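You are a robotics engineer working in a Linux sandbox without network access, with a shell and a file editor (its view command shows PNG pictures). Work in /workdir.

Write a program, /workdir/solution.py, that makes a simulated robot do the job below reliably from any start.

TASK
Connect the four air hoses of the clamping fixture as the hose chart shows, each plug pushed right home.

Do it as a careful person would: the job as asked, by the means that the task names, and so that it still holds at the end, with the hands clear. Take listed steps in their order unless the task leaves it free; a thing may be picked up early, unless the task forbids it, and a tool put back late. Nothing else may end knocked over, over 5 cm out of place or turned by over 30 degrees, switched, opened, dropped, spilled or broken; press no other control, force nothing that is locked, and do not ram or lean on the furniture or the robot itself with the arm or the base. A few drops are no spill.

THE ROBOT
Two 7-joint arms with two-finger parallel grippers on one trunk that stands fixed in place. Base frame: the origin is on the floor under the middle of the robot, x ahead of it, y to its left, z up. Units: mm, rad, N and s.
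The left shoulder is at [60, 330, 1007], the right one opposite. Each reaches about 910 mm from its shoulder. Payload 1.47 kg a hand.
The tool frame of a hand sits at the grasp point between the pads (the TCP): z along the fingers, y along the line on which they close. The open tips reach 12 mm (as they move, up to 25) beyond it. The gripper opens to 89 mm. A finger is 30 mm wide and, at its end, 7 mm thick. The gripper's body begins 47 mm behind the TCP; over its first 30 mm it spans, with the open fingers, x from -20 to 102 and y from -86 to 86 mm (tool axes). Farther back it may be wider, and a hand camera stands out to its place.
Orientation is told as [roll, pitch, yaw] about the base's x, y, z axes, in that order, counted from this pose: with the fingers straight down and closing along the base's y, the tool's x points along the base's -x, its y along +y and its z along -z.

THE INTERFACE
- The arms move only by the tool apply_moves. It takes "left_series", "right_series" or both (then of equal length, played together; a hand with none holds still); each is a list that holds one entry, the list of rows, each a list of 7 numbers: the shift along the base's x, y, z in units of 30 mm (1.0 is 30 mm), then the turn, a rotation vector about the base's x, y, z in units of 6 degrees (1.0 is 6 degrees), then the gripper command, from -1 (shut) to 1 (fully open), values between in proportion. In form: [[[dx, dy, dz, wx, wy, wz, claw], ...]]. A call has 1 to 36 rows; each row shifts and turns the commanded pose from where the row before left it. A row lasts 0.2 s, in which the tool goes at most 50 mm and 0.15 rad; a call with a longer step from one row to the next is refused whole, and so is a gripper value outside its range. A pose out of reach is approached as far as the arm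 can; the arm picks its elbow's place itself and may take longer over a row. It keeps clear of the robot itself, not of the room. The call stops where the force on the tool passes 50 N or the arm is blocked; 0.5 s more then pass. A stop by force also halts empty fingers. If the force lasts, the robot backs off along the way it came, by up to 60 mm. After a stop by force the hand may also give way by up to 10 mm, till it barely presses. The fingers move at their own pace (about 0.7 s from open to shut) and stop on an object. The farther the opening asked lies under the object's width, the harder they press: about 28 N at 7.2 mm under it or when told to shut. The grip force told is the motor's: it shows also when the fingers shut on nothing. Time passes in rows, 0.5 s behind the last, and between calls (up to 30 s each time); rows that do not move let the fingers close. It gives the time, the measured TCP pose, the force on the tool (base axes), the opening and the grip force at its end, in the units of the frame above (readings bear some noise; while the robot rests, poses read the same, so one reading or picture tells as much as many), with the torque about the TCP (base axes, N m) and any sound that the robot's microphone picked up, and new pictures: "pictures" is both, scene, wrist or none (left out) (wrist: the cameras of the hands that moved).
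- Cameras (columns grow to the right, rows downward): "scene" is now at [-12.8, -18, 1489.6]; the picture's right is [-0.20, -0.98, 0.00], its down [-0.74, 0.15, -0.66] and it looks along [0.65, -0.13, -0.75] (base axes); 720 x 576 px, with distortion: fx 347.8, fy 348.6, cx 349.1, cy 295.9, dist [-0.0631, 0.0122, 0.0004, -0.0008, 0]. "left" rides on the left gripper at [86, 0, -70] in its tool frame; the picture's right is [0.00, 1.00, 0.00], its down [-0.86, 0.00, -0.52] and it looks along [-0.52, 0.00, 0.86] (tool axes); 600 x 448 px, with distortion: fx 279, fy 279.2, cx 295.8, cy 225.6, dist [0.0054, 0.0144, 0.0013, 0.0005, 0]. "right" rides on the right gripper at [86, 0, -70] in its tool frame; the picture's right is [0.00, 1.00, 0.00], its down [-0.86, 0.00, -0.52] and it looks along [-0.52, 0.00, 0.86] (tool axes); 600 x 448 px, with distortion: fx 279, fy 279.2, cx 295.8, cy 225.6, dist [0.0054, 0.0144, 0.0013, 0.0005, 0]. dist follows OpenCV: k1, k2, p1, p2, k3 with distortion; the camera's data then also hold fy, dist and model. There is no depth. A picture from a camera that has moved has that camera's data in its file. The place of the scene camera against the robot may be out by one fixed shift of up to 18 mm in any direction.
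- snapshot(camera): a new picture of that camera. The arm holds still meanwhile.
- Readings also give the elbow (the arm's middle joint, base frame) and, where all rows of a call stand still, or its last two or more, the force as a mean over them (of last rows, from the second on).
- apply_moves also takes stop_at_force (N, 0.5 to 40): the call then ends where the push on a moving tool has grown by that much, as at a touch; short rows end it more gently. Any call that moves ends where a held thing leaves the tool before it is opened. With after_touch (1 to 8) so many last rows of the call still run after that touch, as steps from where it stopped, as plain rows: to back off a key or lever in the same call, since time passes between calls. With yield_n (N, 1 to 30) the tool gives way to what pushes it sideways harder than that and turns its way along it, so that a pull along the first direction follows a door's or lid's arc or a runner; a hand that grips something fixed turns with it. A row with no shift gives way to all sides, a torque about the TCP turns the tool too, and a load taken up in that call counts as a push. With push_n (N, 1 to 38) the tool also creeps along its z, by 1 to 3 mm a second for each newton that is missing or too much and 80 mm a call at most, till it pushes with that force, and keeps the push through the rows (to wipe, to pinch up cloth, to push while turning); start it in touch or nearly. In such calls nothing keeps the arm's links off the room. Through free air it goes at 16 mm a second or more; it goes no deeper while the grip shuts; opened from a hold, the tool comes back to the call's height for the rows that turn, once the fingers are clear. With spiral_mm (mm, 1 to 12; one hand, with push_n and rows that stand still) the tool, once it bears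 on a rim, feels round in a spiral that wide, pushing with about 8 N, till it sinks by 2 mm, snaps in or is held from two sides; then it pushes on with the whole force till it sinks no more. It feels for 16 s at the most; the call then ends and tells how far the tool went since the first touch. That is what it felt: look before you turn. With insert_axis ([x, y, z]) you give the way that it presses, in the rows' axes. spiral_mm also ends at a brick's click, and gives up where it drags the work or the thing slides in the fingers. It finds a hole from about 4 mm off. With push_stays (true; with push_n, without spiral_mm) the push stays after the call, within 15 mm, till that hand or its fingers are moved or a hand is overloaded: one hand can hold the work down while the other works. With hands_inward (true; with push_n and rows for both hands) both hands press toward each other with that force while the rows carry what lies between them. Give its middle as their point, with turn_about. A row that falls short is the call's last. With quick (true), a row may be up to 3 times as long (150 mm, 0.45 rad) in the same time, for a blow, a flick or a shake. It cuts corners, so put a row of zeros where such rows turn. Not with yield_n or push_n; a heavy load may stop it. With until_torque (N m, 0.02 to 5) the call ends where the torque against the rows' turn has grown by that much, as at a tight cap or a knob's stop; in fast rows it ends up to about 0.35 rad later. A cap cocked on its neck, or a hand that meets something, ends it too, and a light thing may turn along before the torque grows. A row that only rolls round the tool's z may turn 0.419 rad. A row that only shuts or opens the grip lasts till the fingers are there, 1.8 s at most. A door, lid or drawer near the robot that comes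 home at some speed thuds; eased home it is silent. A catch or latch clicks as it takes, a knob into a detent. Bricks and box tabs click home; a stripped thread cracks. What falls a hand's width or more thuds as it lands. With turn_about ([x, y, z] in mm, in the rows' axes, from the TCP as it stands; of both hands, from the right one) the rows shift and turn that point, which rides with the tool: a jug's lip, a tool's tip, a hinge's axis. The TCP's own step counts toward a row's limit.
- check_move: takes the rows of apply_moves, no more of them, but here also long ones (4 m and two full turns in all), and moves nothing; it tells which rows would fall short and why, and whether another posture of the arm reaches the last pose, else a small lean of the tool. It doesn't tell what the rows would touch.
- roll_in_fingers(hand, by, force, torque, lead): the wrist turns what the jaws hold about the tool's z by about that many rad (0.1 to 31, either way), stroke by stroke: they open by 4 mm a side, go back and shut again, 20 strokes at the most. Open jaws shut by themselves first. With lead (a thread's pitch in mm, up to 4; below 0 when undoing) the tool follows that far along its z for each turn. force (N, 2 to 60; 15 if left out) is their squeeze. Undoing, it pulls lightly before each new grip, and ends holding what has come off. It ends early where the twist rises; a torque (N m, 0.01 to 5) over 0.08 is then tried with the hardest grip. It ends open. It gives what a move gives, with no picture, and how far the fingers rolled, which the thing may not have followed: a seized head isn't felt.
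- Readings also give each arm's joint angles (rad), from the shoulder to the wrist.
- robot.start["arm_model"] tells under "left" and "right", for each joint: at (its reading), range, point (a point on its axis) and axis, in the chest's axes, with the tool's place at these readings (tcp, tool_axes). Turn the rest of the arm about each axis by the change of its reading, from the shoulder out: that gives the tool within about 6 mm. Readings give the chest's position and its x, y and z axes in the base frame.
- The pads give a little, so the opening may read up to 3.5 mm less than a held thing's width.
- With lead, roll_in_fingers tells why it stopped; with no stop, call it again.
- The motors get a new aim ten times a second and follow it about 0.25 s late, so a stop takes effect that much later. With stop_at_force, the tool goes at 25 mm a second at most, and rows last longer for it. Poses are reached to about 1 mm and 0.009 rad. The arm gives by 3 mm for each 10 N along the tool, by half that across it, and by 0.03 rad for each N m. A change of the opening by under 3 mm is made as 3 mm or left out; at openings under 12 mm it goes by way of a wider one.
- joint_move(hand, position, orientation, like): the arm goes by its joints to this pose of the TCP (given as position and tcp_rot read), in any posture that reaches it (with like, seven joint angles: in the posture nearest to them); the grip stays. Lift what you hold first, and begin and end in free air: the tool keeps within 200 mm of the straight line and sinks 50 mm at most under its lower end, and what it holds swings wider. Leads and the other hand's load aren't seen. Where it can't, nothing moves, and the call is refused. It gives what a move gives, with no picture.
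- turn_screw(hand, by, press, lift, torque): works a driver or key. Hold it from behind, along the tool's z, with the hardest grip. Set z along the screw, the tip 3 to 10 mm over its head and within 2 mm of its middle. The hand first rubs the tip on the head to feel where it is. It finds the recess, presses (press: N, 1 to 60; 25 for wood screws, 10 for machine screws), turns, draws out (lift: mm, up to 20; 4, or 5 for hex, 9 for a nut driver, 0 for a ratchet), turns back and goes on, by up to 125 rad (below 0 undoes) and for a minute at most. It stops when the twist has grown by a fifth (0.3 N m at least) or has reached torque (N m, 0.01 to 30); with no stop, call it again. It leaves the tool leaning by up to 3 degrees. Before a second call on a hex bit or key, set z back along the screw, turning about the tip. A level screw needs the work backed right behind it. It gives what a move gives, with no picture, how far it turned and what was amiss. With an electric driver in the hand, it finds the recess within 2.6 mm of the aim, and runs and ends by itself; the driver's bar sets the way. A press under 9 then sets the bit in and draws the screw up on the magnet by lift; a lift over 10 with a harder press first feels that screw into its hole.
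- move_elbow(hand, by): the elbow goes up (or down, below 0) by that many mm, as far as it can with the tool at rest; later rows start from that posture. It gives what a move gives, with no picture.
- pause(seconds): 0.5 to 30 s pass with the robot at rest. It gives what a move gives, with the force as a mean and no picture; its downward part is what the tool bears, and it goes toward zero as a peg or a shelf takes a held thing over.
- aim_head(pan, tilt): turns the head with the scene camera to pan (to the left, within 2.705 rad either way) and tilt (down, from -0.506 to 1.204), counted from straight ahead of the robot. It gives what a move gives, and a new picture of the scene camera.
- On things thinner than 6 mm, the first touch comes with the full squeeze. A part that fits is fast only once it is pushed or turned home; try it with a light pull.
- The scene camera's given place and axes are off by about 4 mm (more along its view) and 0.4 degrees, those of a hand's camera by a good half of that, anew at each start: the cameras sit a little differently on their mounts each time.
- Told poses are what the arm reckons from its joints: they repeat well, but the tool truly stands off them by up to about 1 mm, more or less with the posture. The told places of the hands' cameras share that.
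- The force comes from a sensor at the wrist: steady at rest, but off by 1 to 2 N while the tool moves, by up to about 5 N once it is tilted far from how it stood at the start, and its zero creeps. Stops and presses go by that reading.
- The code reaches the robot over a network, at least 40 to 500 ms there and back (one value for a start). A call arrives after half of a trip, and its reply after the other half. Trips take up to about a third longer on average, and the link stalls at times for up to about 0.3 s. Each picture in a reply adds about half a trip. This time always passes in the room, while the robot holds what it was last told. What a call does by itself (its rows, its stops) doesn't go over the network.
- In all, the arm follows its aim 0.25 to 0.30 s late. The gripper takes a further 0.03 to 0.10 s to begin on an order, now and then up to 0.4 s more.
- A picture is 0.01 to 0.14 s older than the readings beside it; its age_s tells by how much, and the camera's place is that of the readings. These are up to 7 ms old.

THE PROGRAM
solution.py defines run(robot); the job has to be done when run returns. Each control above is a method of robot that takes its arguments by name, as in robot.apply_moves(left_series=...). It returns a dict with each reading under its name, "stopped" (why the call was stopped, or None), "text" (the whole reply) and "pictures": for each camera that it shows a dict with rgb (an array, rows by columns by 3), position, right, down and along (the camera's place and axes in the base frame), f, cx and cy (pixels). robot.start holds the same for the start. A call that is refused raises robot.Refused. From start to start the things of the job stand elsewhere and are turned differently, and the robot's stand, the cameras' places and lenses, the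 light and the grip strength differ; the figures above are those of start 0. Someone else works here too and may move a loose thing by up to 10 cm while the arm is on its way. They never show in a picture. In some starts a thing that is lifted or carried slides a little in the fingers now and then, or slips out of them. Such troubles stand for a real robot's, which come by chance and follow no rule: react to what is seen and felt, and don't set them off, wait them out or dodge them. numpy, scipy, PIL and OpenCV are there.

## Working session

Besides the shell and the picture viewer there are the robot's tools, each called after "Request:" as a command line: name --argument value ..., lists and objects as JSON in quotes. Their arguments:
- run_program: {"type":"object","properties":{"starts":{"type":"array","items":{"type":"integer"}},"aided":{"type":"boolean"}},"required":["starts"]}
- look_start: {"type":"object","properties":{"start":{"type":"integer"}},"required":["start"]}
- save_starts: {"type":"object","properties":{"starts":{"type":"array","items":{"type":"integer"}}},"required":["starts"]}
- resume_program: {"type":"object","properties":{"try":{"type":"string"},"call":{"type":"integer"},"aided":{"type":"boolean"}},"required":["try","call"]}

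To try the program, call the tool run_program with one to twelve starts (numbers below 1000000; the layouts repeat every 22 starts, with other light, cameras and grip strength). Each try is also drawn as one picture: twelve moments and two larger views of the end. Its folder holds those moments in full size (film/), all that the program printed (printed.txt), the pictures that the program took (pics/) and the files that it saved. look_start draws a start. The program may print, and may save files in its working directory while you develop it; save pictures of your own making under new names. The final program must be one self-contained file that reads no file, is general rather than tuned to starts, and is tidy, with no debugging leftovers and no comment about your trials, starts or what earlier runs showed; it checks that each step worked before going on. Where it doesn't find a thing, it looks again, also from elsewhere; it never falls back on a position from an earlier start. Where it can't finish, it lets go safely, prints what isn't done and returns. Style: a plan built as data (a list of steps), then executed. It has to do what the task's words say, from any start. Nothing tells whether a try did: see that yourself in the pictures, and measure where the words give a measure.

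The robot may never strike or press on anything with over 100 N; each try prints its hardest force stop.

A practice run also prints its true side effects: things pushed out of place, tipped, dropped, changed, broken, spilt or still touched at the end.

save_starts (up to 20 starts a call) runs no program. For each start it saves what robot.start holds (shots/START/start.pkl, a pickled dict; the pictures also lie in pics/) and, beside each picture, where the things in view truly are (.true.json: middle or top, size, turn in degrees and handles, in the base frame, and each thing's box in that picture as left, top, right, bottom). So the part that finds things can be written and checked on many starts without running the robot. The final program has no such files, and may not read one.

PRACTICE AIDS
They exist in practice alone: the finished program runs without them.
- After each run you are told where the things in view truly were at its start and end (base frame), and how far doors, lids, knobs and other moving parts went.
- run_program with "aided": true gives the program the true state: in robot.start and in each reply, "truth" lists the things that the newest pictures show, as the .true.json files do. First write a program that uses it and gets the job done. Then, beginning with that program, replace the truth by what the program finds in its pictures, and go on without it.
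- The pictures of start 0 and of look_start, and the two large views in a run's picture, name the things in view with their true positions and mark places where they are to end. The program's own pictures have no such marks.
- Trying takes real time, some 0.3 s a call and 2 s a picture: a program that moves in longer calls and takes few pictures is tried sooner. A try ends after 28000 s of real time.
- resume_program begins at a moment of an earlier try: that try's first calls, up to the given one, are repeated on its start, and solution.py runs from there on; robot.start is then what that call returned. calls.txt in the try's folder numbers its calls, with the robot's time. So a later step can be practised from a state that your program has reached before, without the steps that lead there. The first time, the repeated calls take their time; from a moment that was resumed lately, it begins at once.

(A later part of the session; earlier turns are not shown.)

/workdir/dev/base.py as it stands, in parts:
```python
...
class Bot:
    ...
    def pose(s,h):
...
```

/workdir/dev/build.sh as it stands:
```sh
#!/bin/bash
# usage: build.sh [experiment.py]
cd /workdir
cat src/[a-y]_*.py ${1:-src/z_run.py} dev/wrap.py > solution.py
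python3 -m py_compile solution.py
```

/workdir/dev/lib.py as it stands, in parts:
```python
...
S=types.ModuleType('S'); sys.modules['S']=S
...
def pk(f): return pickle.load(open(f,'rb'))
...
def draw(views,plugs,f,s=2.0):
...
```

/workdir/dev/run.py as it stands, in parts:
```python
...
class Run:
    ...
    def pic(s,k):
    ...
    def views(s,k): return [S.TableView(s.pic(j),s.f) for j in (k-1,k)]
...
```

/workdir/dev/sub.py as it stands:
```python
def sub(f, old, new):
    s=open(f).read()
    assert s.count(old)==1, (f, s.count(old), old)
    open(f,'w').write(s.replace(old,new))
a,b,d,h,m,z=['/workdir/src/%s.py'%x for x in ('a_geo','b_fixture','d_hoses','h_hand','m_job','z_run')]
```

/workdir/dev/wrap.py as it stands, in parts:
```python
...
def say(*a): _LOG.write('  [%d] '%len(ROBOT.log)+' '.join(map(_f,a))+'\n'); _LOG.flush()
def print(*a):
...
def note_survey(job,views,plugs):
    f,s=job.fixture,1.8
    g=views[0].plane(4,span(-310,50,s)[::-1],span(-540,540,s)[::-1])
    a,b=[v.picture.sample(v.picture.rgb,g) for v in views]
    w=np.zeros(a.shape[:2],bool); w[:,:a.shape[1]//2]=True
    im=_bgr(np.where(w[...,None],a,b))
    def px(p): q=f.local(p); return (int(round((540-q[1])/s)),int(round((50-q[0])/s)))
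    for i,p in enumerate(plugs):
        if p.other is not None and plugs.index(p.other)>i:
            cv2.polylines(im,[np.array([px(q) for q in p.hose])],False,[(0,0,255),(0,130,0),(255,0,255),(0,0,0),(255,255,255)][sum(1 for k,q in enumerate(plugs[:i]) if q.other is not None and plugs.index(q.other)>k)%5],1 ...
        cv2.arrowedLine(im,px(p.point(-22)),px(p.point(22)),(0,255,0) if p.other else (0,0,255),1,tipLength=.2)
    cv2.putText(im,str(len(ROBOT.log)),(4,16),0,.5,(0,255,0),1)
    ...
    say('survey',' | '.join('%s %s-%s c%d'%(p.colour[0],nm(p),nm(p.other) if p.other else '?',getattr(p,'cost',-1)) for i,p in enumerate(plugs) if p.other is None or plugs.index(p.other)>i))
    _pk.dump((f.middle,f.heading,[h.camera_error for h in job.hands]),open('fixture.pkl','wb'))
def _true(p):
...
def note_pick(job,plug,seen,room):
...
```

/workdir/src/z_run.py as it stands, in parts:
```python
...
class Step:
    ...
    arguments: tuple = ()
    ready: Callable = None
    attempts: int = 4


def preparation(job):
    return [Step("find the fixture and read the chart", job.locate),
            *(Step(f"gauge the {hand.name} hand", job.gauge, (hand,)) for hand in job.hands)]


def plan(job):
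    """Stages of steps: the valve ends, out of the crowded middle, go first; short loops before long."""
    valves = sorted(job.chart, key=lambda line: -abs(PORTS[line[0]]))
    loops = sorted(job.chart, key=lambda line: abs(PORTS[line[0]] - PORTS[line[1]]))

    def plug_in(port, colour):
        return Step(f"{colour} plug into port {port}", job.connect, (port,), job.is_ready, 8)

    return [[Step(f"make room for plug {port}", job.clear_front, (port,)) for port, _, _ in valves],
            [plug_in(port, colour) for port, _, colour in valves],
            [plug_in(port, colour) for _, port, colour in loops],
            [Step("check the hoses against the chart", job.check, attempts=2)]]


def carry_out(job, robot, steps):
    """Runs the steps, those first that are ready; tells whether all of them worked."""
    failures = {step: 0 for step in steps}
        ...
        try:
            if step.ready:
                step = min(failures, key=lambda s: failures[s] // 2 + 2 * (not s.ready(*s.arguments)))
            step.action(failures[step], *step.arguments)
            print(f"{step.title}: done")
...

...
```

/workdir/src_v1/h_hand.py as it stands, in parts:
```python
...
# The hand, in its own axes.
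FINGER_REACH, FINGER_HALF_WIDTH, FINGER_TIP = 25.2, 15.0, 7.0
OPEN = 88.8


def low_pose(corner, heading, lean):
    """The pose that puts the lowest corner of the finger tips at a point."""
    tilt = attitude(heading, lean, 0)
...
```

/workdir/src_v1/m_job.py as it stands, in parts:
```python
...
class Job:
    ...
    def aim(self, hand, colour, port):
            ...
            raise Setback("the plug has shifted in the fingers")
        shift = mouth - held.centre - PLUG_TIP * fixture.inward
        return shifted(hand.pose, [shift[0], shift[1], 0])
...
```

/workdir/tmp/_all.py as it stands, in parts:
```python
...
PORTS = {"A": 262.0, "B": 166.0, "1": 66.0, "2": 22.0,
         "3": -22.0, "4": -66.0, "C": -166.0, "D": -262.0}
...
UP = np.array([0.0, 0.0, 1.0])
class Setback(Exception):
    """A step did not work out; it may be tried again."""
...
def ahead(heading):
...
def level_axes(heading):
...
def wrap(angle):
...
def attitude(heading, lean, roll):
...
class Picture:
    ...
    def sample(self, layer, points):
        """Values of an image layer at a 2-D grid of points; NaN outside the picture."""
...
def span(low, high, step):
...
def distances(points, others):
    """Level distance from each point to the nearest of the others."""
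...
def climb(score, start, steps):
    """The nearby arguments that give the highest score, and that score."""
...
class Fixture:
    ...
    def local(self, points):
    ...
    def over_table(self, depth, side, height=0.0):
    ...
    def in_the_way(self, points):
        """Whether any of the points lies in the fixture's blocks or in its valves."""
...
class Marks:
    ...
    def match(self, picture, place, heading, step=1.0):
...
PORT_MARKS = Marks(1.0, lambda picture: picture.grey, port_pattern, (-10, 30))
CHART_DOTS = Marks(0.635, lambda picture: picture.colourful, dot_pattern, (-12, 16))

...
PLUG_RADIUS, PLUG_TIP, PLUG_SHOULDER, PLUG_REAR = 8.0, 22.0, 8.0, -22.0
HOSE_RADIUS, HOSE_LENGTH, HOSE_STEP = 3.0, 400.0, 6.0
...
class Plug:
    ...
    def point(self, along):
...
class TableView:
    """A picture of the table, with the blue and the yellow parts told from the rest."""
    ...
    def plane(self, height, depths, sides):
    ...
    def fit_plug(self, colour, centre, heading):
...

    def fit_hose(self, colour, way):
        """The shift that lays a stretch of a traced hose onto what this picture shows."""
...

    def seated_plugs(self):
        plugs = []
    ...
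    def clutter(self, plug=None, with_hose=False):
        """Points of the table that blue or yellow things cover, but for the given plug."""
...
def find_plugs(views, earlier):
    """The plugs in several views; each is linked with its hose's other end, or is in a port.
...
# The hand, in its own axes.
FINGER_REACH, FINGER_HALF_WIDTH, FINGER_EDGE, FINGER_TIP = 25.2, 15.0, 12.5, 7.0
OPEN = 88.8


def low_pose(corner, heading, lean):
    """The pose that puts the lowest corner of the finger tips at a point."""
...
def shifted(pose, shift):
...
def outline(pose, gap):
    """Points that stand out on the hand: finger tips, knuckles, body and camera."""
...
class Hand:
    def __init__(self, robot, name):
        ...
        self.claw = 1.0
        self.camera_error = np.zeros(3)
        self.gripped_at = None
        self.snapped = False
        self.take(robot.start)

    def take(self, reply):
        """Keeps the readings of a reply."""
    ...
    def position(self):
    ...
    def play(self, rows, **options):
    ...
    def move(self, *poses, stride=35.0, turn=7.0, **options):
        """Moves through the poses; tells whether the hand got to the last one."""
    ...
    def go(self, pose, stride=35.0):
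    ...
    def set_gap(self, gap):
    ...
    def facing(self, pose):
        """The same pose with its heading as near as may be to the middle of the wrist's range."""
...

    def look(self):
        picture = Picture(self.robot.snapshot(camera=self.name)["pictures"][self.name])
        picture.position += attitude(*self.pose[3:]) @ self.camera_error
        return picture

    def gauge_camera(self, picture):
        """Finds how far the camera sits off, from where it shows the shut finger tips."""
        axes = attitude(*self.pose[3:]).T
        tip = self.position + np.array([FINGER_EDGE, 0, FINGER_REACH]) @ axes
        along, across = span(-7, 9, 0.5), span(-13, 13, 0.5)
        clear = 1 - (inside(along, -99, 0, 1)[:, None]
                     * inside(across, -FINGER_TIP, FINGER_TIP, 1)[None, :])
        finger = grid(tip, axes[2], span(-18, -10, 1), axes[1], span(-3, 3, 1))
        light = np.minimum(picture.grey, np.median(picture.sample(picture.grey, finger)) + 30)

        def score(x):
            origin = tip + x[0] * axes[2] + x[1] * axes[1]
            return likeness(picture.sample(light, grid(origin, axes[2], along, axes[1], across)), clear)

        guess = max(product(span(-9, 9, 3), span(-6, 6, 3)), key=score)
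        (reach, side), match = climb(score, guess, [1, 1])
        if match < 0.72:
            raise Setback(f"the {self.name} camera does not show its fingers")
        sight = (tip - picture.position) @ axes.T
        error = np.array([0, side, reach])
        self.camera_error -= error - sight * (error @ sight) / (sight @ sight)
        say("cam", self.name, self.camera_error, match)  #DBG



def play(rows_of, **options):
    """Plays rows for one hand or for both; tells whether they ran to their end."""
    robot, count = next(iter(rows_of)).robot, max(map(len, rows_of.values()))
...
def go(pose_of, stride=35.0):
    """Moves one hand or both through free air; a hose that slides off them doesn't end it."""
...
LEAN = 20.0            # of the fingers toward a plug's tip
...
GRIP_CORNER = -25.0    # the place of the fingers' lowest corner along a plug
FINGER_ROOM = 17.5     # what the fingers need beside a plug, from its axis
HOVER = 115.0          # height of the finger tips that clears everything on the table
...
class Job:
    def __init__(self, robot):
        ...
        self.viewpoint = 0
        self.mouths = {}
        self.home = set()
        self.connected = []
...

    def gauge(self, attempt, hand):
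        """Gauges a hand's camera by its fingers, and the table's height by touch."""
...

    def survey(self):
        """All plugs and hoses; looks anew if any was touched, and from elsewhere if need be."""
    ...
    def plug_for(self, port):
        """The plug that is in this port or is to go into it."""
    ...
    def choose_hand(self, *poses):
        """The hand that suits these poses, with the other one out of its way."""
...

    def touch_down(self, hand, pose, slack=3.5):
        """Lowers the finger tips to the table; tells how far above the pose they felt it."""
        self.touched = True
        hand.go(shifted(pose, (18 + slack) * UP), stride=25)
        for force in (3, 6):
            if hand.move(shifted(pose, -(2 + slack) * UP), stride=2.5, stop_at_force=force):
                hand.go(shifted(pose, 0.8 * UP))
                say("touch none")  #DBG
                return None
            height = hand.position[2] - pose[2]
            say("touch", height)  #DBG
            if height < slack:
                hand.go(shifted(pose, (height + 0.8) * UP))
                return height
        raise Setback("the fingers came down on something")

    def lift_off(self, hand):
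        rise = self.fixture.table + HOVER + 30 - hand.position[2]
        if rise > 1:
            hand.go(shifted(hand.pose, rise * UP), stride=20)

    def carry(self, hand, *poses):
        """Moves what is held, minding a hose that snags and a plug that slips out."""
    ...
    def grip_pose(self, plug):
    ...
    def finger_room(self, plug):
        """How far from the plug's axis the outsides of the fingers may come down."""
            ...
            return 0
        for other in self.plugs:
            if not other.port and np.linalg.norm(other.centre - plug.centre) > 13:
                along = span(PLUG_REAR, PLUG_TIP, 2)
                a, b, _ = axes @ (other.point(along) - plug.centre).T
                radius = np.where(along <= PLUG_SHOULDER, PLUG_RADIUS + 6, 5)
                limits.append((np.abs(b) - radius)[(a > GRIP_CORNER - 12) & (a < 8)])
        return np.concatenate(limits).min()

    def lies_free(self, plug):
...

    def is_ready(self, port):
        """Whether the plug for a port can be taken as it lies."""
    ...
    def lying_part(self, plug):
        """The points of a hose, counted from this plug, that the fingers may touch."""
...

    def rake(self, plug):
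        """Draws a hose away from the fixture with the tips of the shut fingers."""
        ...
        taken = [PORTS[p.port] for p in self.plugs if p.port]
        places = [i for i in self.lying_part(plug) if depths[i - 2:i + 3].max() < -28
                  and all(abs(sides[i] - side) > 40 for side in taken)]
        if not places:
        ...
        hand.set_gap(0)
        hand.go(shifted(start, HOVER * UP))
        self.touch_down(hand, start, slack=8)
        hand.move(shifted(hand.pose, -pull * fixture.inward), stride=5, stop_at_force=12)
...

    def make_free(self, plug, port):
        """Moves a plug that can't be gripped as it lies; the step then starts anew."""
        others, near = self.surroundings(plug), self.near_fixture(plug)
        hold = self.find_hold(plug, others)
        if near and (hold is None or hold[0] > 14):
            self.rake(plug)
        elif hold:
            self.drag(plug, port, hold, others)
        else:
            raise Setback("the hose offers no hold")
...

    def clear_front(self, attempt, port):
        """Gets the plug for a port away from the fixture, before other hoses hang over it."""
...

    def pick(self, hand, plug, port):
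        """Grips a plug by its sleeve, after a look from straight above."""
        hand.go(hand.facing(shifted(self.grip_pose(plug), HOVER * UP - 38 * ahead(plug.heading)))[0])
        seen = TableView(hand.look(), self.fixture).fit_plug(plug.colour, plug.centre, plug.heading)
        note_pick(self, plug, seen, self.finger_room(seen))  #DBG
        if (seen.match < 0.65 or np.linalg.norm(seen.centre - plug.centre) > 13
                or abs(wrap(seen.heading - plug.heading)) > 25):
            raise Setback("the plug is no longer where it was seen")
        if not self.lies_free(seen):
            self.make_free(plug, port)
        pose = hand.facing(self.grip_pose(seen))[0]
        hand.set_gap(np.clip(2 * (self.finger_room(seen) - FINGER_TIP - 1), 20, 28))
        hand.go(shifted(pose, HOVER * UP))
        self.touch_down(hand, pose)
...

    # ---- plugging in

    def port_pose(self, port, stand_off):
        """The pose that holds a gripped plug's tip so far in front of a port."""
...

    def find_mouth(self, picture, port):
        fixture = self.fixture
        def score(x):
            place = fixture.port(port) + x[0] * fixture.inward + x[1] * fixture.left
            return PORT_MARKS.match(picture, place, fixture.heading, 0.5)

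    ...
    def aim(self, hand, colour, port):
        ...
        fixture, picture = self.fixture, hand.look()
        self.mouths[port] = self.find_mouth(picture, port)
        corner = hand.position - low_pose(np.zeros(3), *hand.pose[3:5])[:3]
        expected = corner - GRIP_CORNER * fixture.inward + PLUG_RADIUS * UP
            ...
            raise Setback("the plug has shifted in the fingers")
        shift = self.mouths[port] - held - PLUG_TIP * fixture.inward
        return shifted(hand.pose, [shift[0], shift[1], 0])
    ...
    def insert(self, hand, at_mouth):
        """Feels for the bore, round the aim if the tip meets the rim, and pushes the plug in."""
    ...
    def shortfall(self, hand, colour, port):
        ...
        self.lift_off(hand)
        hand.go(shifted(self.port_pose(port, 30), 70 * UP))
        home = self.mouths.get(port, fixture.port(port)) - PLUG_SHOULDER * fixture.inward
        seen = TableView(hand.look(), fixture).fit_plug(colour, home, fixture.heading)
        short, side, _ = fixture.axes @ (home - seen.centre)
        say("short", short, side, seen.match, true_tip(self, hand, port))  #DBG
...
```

```bash
cd /workdir && cp -r src src_v3 && python3 - <<'EOF'
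exec(open('/workdir/dev/sub.py').read())
def cut(f,start,end,new):
    s=open(f).read(); i=s.index(start); j=s.index(end,i) if end else len(s)
    open(f,'w').write(s[:i]+new+s[j:])
# ---- hand
sub(h,'''FINGER_REACH, FINGER_HALF_WIDTH, FINGER_EDGE, FINGER_TIP = 25.2, 15.0, 12.5, 7.0
OPEN = 88.8
''','''FINGER_REACH, FINGER_HALF_WIDTH, FINGER_TIP = 25.2, 15.0, 7.0
OPEN = 88.8
OPEN_TIP = np.array([15.5, OPEN / 2, 9.7])
OPEN_TIP_EDGES = np.array([[(0, -7.0, -12.0), (0, -1.6, -2.0)], [(0, 1.8, 0.3), (0, 6.6, 0.3)],
                           [(0, 7.3, -0.6), (0, 7.3, -8.0)]])
''')
sub(h,'''        self.camera_error = np.zeros(3)
''','''        self.camera_errors = []
''')
sub(h,'''        self.take(robot.start)
''','''        self.take(robot.start)
''')
cut(h,'    def look(self):','def play(rows_of','''    def look(self):
        picture = Picture(self.robot.snapshot(camera=self.name)["pictures"][self.name])
        if self.gap > OPEN - 1 and len(self.camera_errors) < 5:
            self.gauge_camera(picture)
        if not self.camera_errors:
            raise Setback(f"the {self.name} camera does not show its fingers")
        picture.position += attitude(*self.pose[3:]) @ np.median(self.camera_errors, axis=0)
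        return picture

    def gauge_camera(self, picture):
        """Finds how far the camera sits off its mount, from where it shows the open finger tips."""
        axes, light = attitude(*self.pose[3:]).T, np.log(picture.grey + 10)
        starts, ends = OPEN_TIP_EDGES.transpose(1, 0, 2)
        outward = np.cross([1, 0, 0], ends - starts) / np.linalg.norm(ends - starts, axis=1)[:, None]
        edge = OPEN_TIP + np.linspace(starts, ends, 10)

        def contrast(errors, width):
            inner, outer = (np.vstack([side, side * [1, -1, 1]]).reshape(-1, 3)
                            for side in (edge - width * outward, edge + width * outward))
            origins = self.position - (np.atleast_2d(errors) @ axes)[:, None]
            return np.nan_to_num(picture.sample(light, origins + outer @ axes)
                                 - picture.sample(light, origins + inner @ axes))

        errors = np.array(list(product(span(-10, 10, 1), span(-8, 8, 1), span(-10, 10, 1))))
        guess = errors[np.minimum(contrast(errors, 1.0), 0.5).mean(axis=1).argmax()]
        error, _ = climb(lambda error: contrast(error, 0.45).mean(), guess, [0.7, 0.7, 0.7])
        if np.mean(contrast(error, 1.0) > 0.15) > 0.88:
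            self.camera_errors.append(error)
        say("cam", self.name, error, np.mean(contrast(error, 1.0) > 0.15))  #DBG


''')
sub('/workdir/dev/wrap.py','[h.camera_error for h in job.hands]','[np.median(h.camera_errors,axis=0) for h in job.hands]')
# ---- fixture
sub(b,'''CHART_DOTS =''','''LABEL_MARKS = replace(PORT_MARKS, rises=(10, 32))
CHART_DOTS =''')
# ---- hoses
cut(d,'    def fit_hose(','    def seated_plugs(','')
# ---- job
sub(m,'''        self.mouths = {}
''','')
cut(m,'    def gauge(self, attempt, hand):','    def survey(','''    def feel_table(self, attempt):
        """Gauges the table's height by touch, on a bare spot."""
        fixture, hand = self.fixture, self.hands[attempt % 2]
        side = hand.side * (230 - 80 * (attempt // 2))
        hand.set_gap(0)
        hand.go(low_pose(fixture.over_table(-200, side, HOVER), fixture.heading, LEAN))
        view = TableView(hand.look(), fixture)
        spots = view.plane(0, span(-200, -80, 5), side + span(-100, 100, 5)).reshape(-1, 3)
        room = distances(spots, view.clutter())
        if room.max() < 25:
            raise Setback("no bare spot on the table")
        height = self.touch_down(hand, low_pose(spots[room.argmax()], fixture.heading, LEAN), slack=12)
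        if height is None:
            raise Setback("the fingers did not feel the table")
        fixture.middle[2] += height
        say("table", fixture.table)  #DBG
        self.lift_off(hand)

''')
cut(m,'    def touch_down(','    def lift_off(','''    def touch_down(self, hand, pose, slack=3.5):
        """Lowers the finger tips to the table; tells how far above the pose they felt it."""
        self.touched = True
        hand.go(shifted(pose, HOVER * UP))
        hand.go(shifted(pose, (18 + slack) * UP), stride=25)
        for force in (3, 6):
            if hand.move(shifted(pose, -(2 + slack) * UP), stride=2.5, stop_at_force=force):
                hand.go(shifted(pose, 0.8 * UP))
                say("touch none")  #DBG
                return None
            height = hand.position[2] - pose[2]
            say("touch", height)  #DBG
            if height < slack:
                hand.go(shifted(pose, (height + 0.8 * (height < HOSE_RADIUS)) * UP))
                return height
        if not self.fixture.in_the_way(outline(hand.pose, hand.gap + 20)):
            hand.set_gap(hand.gap + 20)  # shoves it aside
        raise Setback("the fingers came down on something")

''')
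cut(m,'    def is_ready(self, port):','    def rake(','''    def remoteness(self, port):
        """Plugs near the fixture go first, so that no hose is carried over or hooked round them."""
        try:
            plug = self.plug_for(port)
        except Setback:
            return 400
        return -self.fixture.local(plug.centre)[0] + 40 * (not plug.port and not self.lies_free(plug))

    def neighbours(self, plug):
        """Points along the other lying plugs, each with the radius there."""
        along = span(PLUG_REAR, PLUG_TIP, 2)
        others = [p for p in self.plugs if not p.port and np.linalg.norm(p.centre - plug.centre) > 13
                  or not p.port and p.colour != plug.colour]
        points = np.reshape([other.point(along) for other in others], (-1, 3))
        return points, np.tile(np.where(along <= PLUG_SHOULDER, PLUG_RADIUS, 3.5), len(others))

    def look_closely(self, hand, plug, heading):
        """The plug as seen from straight above."""
        corner = plug.centre - 63 * ahead(heading) + (HOVER - PLUG_RADIUS) * UP
        hand.go(hand.facing(low_pose(corner, heading, LEAN))[0])
        seen = TableView(hand.look(), self.fixture).fit_plug(plug.colour, plug.centre, plug.heading)
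        note_pick(self, plug, seen, self.finger_room(seen))  #DBG
        if (seen.match < 0.62 or np.linalg.norm(seen.centre - plug.centre) > 13
                or abs(wrap(seen.heading - plug.heading)) > 25):
            raise Setback("the plug is no longer where it was seen")
        return seen

    def pinch_pose(self, plug, along, turn):
        """Upright fingers round a plug: so they grip it even where they stand on other hoses."""
        corner = plug.point(along) - FINGER_HALF_WIDTH * ahead(plug.heading + turn)
        return low_pose(np.r_[corner[:2], self.fixture.table], plug.heading + turn, 0)

    def find_holds(self, plug):
        """The places along a plug and the turns of the hand for a pinch, the least crowded first."""
        axes, (points, radii) = level_axes(plug.heading), self.neighbours(plug)
        hose_a, hose_b, _ = axes @ (plug.view.clutter(plug) - plug.centre).T
        plug_a, plug_b, _ = axes @ (points - plug.centre).T

        def crowding(along):
            beside = np.abs(hose_a - along) < 18
            flanks = [np.sum(beside & (np.abs(hose_b - side) < 3)) for side in (-13, 13)]
            room = np.min((np.abs(plug_b) - radii)[np.abs(plug_a - along) < 18], initial=25)
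            return (3 * max(FINGER_ROOM - room, 0) - room + min(flanks) / 2 + sum(flanks) / 20
                    + abs(along + 7) / 8)

        turns = sorted((0, 180), key=lambda turn: abs(wrap(plug.heading + turn - self.fixture.heading)))
        return [(along, turn) for along in sorted((-24, -16, -7, 2, 10, 16), key=crowding)[:2]
                for turn in turns
                if not self.fixture.in_the_way(outline(self.pinch_pose(plug, along, turn), 28))]

    def find_place(self, plug, port):
        """The plug as it would lie with room round it, after a short move that trails its hose."""
        fixture, (points, _) = self.fixture, self.neighbours(plug)
        ways, fars, turns = np.array(list(product(
            span(0, 340, 20), (30, 50, 75, 105, 140), span(-90, 90, 30)))).T
        centres, headings = plug.centre + fars[:, None] * ahead(ways), plug.heading + turns
        bodies = centres + span(-26, PLUG_TIP, 8)[:, None, None] * ahead(headings)
        room = np.minimum(distances(bodies.reshape(-1, 3), plug.view.clutter(plug, with_hose=True)),
                          distances(bodies.reshape(-1, 3), points) - 14)
        depths, sides, _ = np.moveaxis(fixture.local(bodies), -1, 0)
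        trail = bodies[0] - plug.hose[15]
        slack = np.linalg.norm(plug.hose[0] - plug.hose[15]) - np.linalg.norm(trail, axis=1)
        askew = wrap(headings - np.degrees(np.arctan2(trail[:, 1], trail[:, 0])))
        worth = (np.minimum(room.reshape(depths.shape).min(axis=0), 30) - fars / 15
                 - np.maximum(slack, 0) / 4 - np.abs(askew) / 12
                 - np.maximum(np.abs(wrap(headings - fixture.heading)) - 110, 0)
                 - np.maximum(np.abs(sides[0] - PORTS[port]) - 220, 0) / 10)
        allowed = np.all((depths > -240) & (depths < -82) & (np.abs(sides) < 500), axis=0)
        if plug.other.port:
            allowed &= np.linalg.norm(bodies[0] - plug.hose[-1], axis=1) < HOSE_LENGTH - 60
        if not allowed.any():
            raise Setback("no room to lay the plug down")
        best = np.where(allowed, worth, -np.inf).argmax()
        say("place", fixture.local(centres[best])[:2], headings[best], fars[best], worth[best])  #DBG
        return replace(plug, centre=centres[best], heading=headings[best])

    def relay(self, plug, port, holds):
        """Pinches a plug and lays it where it has room."""
        laid = self.find_place(plug, port)
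        for hold in holds:
            if hand := self.choose_hand(self.pinch_pose(plug, *hold), self.pinch_pose(laid, *hold)):
                break
        else:
            raise Setback("the plug is out of reach")
        say("relay", hand.name, hold)  #DBG
        seen = self.look_closely(hand, plug, plug.heading + hold[1])
        start, end = (hand.facing(self.pinch_pose(p, *hold))[0] for p in (seen, laid))
        hand.set_gap(22)
        self.touch_down(hand, start, slack=7.8)
        hand.set_gap(0)
        say("pinch", hand.gap)  #DBG
        if hand.gap < 13:
            raise Setback("the fingers did not close on the plug")
        self.carry(hand, shifted(start, 35 * UP), shifted(end, 35 * UP))
        hand.move(shifted(end, 1.5 * UP), stride=4, stop_at_force=4)
        hand.set_gap(hand.gap + 10)
        self.lift_off(hand)

''')
sub(m,'''        for other in self.plugs:
            if not other.port and np.linalg.norm(other.centre - plug.centre) > 13:
                along = span(PLUG_REAR, PLUG_TIP, 2)
                a, b, _ = axes @ (other.point(along) - plug.centre).T
                radius = np.where(along <= PLUG_SHOULDER, PLUG_RADIUS + 6, 5)
                limits.append((np.abs(b) - radius)[(a > GRIP_CORNER - 12) & (a < 8)])
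        return''','''        points, radii = self.neighbours(plug)
        a, b, _ = axes @ (points - plug.centre).T
        limits.append((np.abs(b) - 1.7 * radii)[(a > GRIP_CORNER - 12) & (a < 8)])
        return''')
sub(m,'''        others = [p for p in self.plugs if not p.port and np.linalg.norm(p.centre - plug.centre) > 13
                  or not p.port and p.colour != plug.colour]
''','''        others = [p for p in self.plugs if not p.port
                  and (p.colour != plug.colour or np.linalg.norm(p.centre - plug.centre) > 13)]
''')
sub(m,'''        places = [i for i in self.lying_part(plug) if depths[i - 2:i + 3].max() < -28
                  and all(''','''        places = [i for i in range(4, len(depths) - (25 if plug.other.port else 4))
                  if depths[i - 2:i + 3].max() < -28 and all(''')
sub(m,'''        hand.go(shifted(start, HOVER * UP))
        self.touch_down(hand, start, slack=8)''','''        self.touch_down(hand, start, slack=8)''')
cut(m,'    def make_free(','    def clear_front(','''    def make_free(self, plug, port):
        """Moves a plug that can't be gripped as it lies; the step then starts anew."""
        if holds := self.find_holds(plug):
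            self.relay(plug, port, holds)
            raise Setback("the plug had to be laid free first")
        self.rake(plug)
        raise Setback("the plug had to be drawn from the fixture first")

''')
cut(m,'    def pick(','    # ---- plugging in','''    def pick(self, hand, plug, port):
        """Grips a plug by its sleeve."""
        seen = self.look_closely(hand, plug, plug.heading)
        if not self.lies_free(seen):
            self.make_free(plug, port)
        hand.set_gap(np.clip(2 * (self.finger_room(seen) - FINGER_TIP - 1), 20, 28))
        self.touch_down(hand, hand.facing(self.grip_pose(seen))[0])
        hand.set_gap(0)
        say("grip", hand.gap)  #DBG
        if not 13 < hand.gap < 18.5:
            raise Setback("the fingers did not close on the plug")

''')
sub(m,'def find_mouth(self, picture, port):','def find_mouth(self, picture, port, marks):')
sub(m,'PORT_MARKS.match(picture, place','marks.match(picture, place')
sub(m,'''        self.mouths[port] = self.find_mouth(picture, port)
''','''        mouth = self.find_mouth(picture, port, PORT_MARKS)
''')
sub(m,'shift = self.mouths[port] - held','shift = mouth - held')
sub(m,'''        hand.go(shifted(self.port_pose(port, 30), 70 * UP))
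        home = self.mouths.get(port, fixture.port(port)) - PLUG_SHOULDER * fixture.inward
        seen = TableView(hand.look(), fixture).fit_plug(colour, home, fixture.heading)
''','''        hand.go(shifted(self.port_pose(port, 70), 50 * UP))
        picture = hand.look()
        home = self.find_mouth(picture, port, LABEL_MARKS) - PLUG_SHOULDER * fixture.inward
        seen = TableView(picture, fixture).fit_plug(colour, home, fixture.heading)
''')
# ---- run
sub(z,'    ready: Callable = None\n','    rank: Callable = lambda *arguments: 0\n')
sub(z,'''            *(Step(f"gauge the {hand.name} hand", job.gauge, (hand,)) for hand in job.hands)]''','''            Step("feel the table", job.feel_table)]''')
cut(z,'def plan(job):','def carry_out','''def plan(job):
    """Stages of steps: the valve ends, out of the crowded middle, go first; short loops before long."""
    valves = {port: colour for port, _, colour in job.chart}
    loops = sorted(job.chart, key=lambda line: abs(PORTS[line[0]] - PORTS[line[1]]))
    return [[Step(f"make room for plug {port}", job.clear_front, (port,), job.remoteness) for port in valves],
            [Step(f"{colour} plug into port {port}", job.connect, (port,), job.remoteness, attempts=8)
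             for port, colour in valves.items()],
            [Step(f"{colour} plug into port {port}", job.connect, (port,), attempts=8)
             for _, port, colour in loops],
            [Step("check the hoses against the chart", job.check, attempts=2)]]


''')
sub(z,'''            if step.ready:
                step = min(failures, key=lambda s: failures[s] // 2 + 2 * (not s.ready(*s.arguments)))
''','''            step = min(failures, key=lambda s: (failures[s] // 3, s.rank(*s.arguments)))
''')
sub(z,'those first that are ready','by rank, and puts off those that keep failing')
EOF
dev/build.sh; cat > tmp/t.py <<'EOF'
import sys; sys.path.insert(0,'/workdir/dev')
from run import *
S.say=lambda *a: print('   ',*a)
class Rb: pass
def mkjob(R,k):
    job=S.Job.__new__(S.Job); job.fixture=R.f; V=R.views(k); job.plugs=S.find_plugs(V,[]); job.touched=False
    job.chart=[('1','B','blue'),('2','A','yellow'),('3','C','blue'),('4','D','yellow')]; return job,V
ims=[]
for D,k in (('025_start25',24),('025_start25',252),('025_start25',307),('025_start25',384),('025_start26',24),('025_start26',131),('025_start26',165),('023_start0',92)):
    R=Run('runs/'+D); job,V=mkjob(R,k); s=1.5; im=draw(V,job.plugs,R.f,s); f=R.f
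    def px(p): q=f.local(p); return (int(round((540-q[1])/s)),int(round((40-q[0])/s)))
    for port in 'AB1234CD':
        try: p=job.plug_for(port)
        except S.Setback: continue
        if p.port or job.lies_free(p): continue
        t=time.time(); H=job.find_holds(p); print(D,k,port,H)
        if H:
            l=job.find_place(p,port); cv2.arrowedLine(im,px(l.point(-22)),px(l.point(22)),(0,0,255),2,tipLength=.2); cv2.line(im,px(p.centre),px(l.centre),(255,255,255),1)
            for sd in (-14,14): cv2.line(im,px(p.point(H[0][0]-15)+sd*S.ahead(p.heading+90)),px(p.point(H[0][0]+15)+sd*S.ahead(p.heading+90)),(0,0,0),3)
    ims.append(im[10:215])
cv2.imwrite('tmp/m.png',np.vstack([np.hstack(ims[i:i+2]) for i in range(0,8,2)]))
# label-only vs full pattern
R=Run('runs/025_start25'); job,V=mkjob(R,24)
for k,port in ((53,'1'),(150,'4'),(189,'3'),(281,'2'),(325,'A')):
    R.f.middle[0]=683
    for mk in (S.PORT_MARKS,S.LABEL_MARKS): job.find_mouth(R.pic(k),port,mk)
# gauge
st=pk('shots/0/start.pkl'); rb=Rb(); rb.start=st
for n in ('left','right'): S.Hand(rb,n).gauge_camera(S.Picture(st['pictures'][n]))
EOF
python3 tmp/t.py
```

```text
025_start25 24 4 []
025_start25 252 B [(-7, 0), (-7, 180), (-16, 0), (-16, 180)]
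    place [-160.47  206.7 ] 81.32254136062295 30.0 26.085455584402162
025_start25 252 2 [(16, 180), (16, 0), (10, 180), (10, 0)]
    place [-189.51 -117.34] -99.43516078246682 75.0 23.431147453168478
025_start25 307 A [(-7, 0), (-7, 180), (-16, 0), (-16, 180)]
    place [-121.1   240.65] 35.51109011476643 30.0 27.932937140023032
025_start25 307 B [(10, 180), (10, 0), (16, 180), (16, 0)]
    place [-124.92 -178.41] -33.89768566031802 105.0 11.453606758138978
025_start25 307 C [(-7, 180), (-7, 0), (2, 180), (2, 0)]
    place [-148.15  142.56] 80.09186772142533 105.0 16.203820094617683
025_start25 307 D [(-16, 180), (-16, 0), (-24, 180), (-24, 0)]
    place [-177.4  -195.31] -90.88280241338089 30.0 26.804721009430498
025_start25 384 B [(16, 180), (16, 0), (10, 180), (10, 0)]
    place [-126.06 -171.87] -34.930278193012555 105.0 12.141600884487733
025_start25 384 C [(-7, 180), (-7, 0), (2, 180), (2, 0)]
    place [-188.97  176.71] 95.08917966644458 30.0 16.25527611149755
025_start25 384 D [(-16, 180), (-16, 0), (-24, 180), (-24, 0)]
    place [-178.7  -179.32] -90.70438483142112 30.0 26.715069664245025
025_start26 24 B []
025_start26 24 1 [(-24, 180), (-24, 0), (-16, 180), (-16, 0)]
    place [-126.91 -152.85] -90.38854515417154 105.0 21.75291289711902
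025_start26 24 2 [(-24, 0), (-24, 180), (-16, 0), (-16, 180)]
    place [-123.07 -101.19] -99.56920760827097 50.0 25.122380937232087
025_start26 24 4 []
025_start26 131 1 [(16, 0), (16, 180), (10, 0), (10, 180)]
    place [ -88.76 -181.3 ] -88.13522627594637 75.0 23.879017369713228
025_start26 131 2 [(-24, 180), (-24, 0), (16, 180), (16, 0)]
    place [-217.58  -94.33] -94.57068824070734 75.0 21.10542170970331
025_start26 165 A [(2, 0), (2, 180), (10, 0), (10, 180)]
    place [-185.17  324.98] 88.03839149709916 30.0 27.596386765235646
025_start26 165 B [(2, 0), (2, 180), (10, 0), (10, 180)]
    place [-108.87  311.38] 56.716551921854375 30.0 27.973656594972372
025_start26 165 1 [(16, 180), (16, 0), (10, 180), (10, 0)]
    place [-176.94 -150.5 ] -94.26355599778009 75.0 13.23023244439163
025_start26 165 2 [(16, 0), (16, 180), (10, 0), (10, 180)]
    place [-181.74 -167.85] -110.8975774811824 50.0 21.228207065046078
023_start0 92 2 [(-7, 180), (-7, 0), (-16, 180), (-16, 0)]
    place [-177.12  -32.11] -90.3836642319925 30.0 26.775587900332496
023_start0 92 4 [(-24, 0), (-24, 180), (-16, 0), (-16, 180)]
    place [-207.94  177.62] 88.3376827942908 75.0 21.145119137438986
    mouth 1 -4.787281036376953 -0.35927391052246094 0.8798410892486572
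    mouth 1 -4.8059401512146 -0.3574221134185791 0.8812147378921509
    mouth 4 -1.7934794425964355 -1.408735990524292 0.8951368927955627
    mouth 4 -1.786585807800293 -1.4296612739562988 0.8905977606773376
    mouth 3 -1.8834943771362305 -1.515148639678955 0.9096735119819641
    mouth 3 -1.895205020904541 -1.5142419338226318 0.9088629484176636
    mouth 2 -4.730426788330078 -0.2780284881591797 0.8861899971961975
    mouth 2 -4.7315850257873535 -0.32798218727111816 0.882344126701355
    mouth A -1.3985404968261719 -1.5173702239990234 0.8588511347770691
    mouth A -1.4190552234649658 -1.5437220335006714 0.8860732316970825
    cam left [ 0.35  1.8  -2.56] 1.0
    cam right [-2.03  2.7  -0.26] 0.9833333333333333
```

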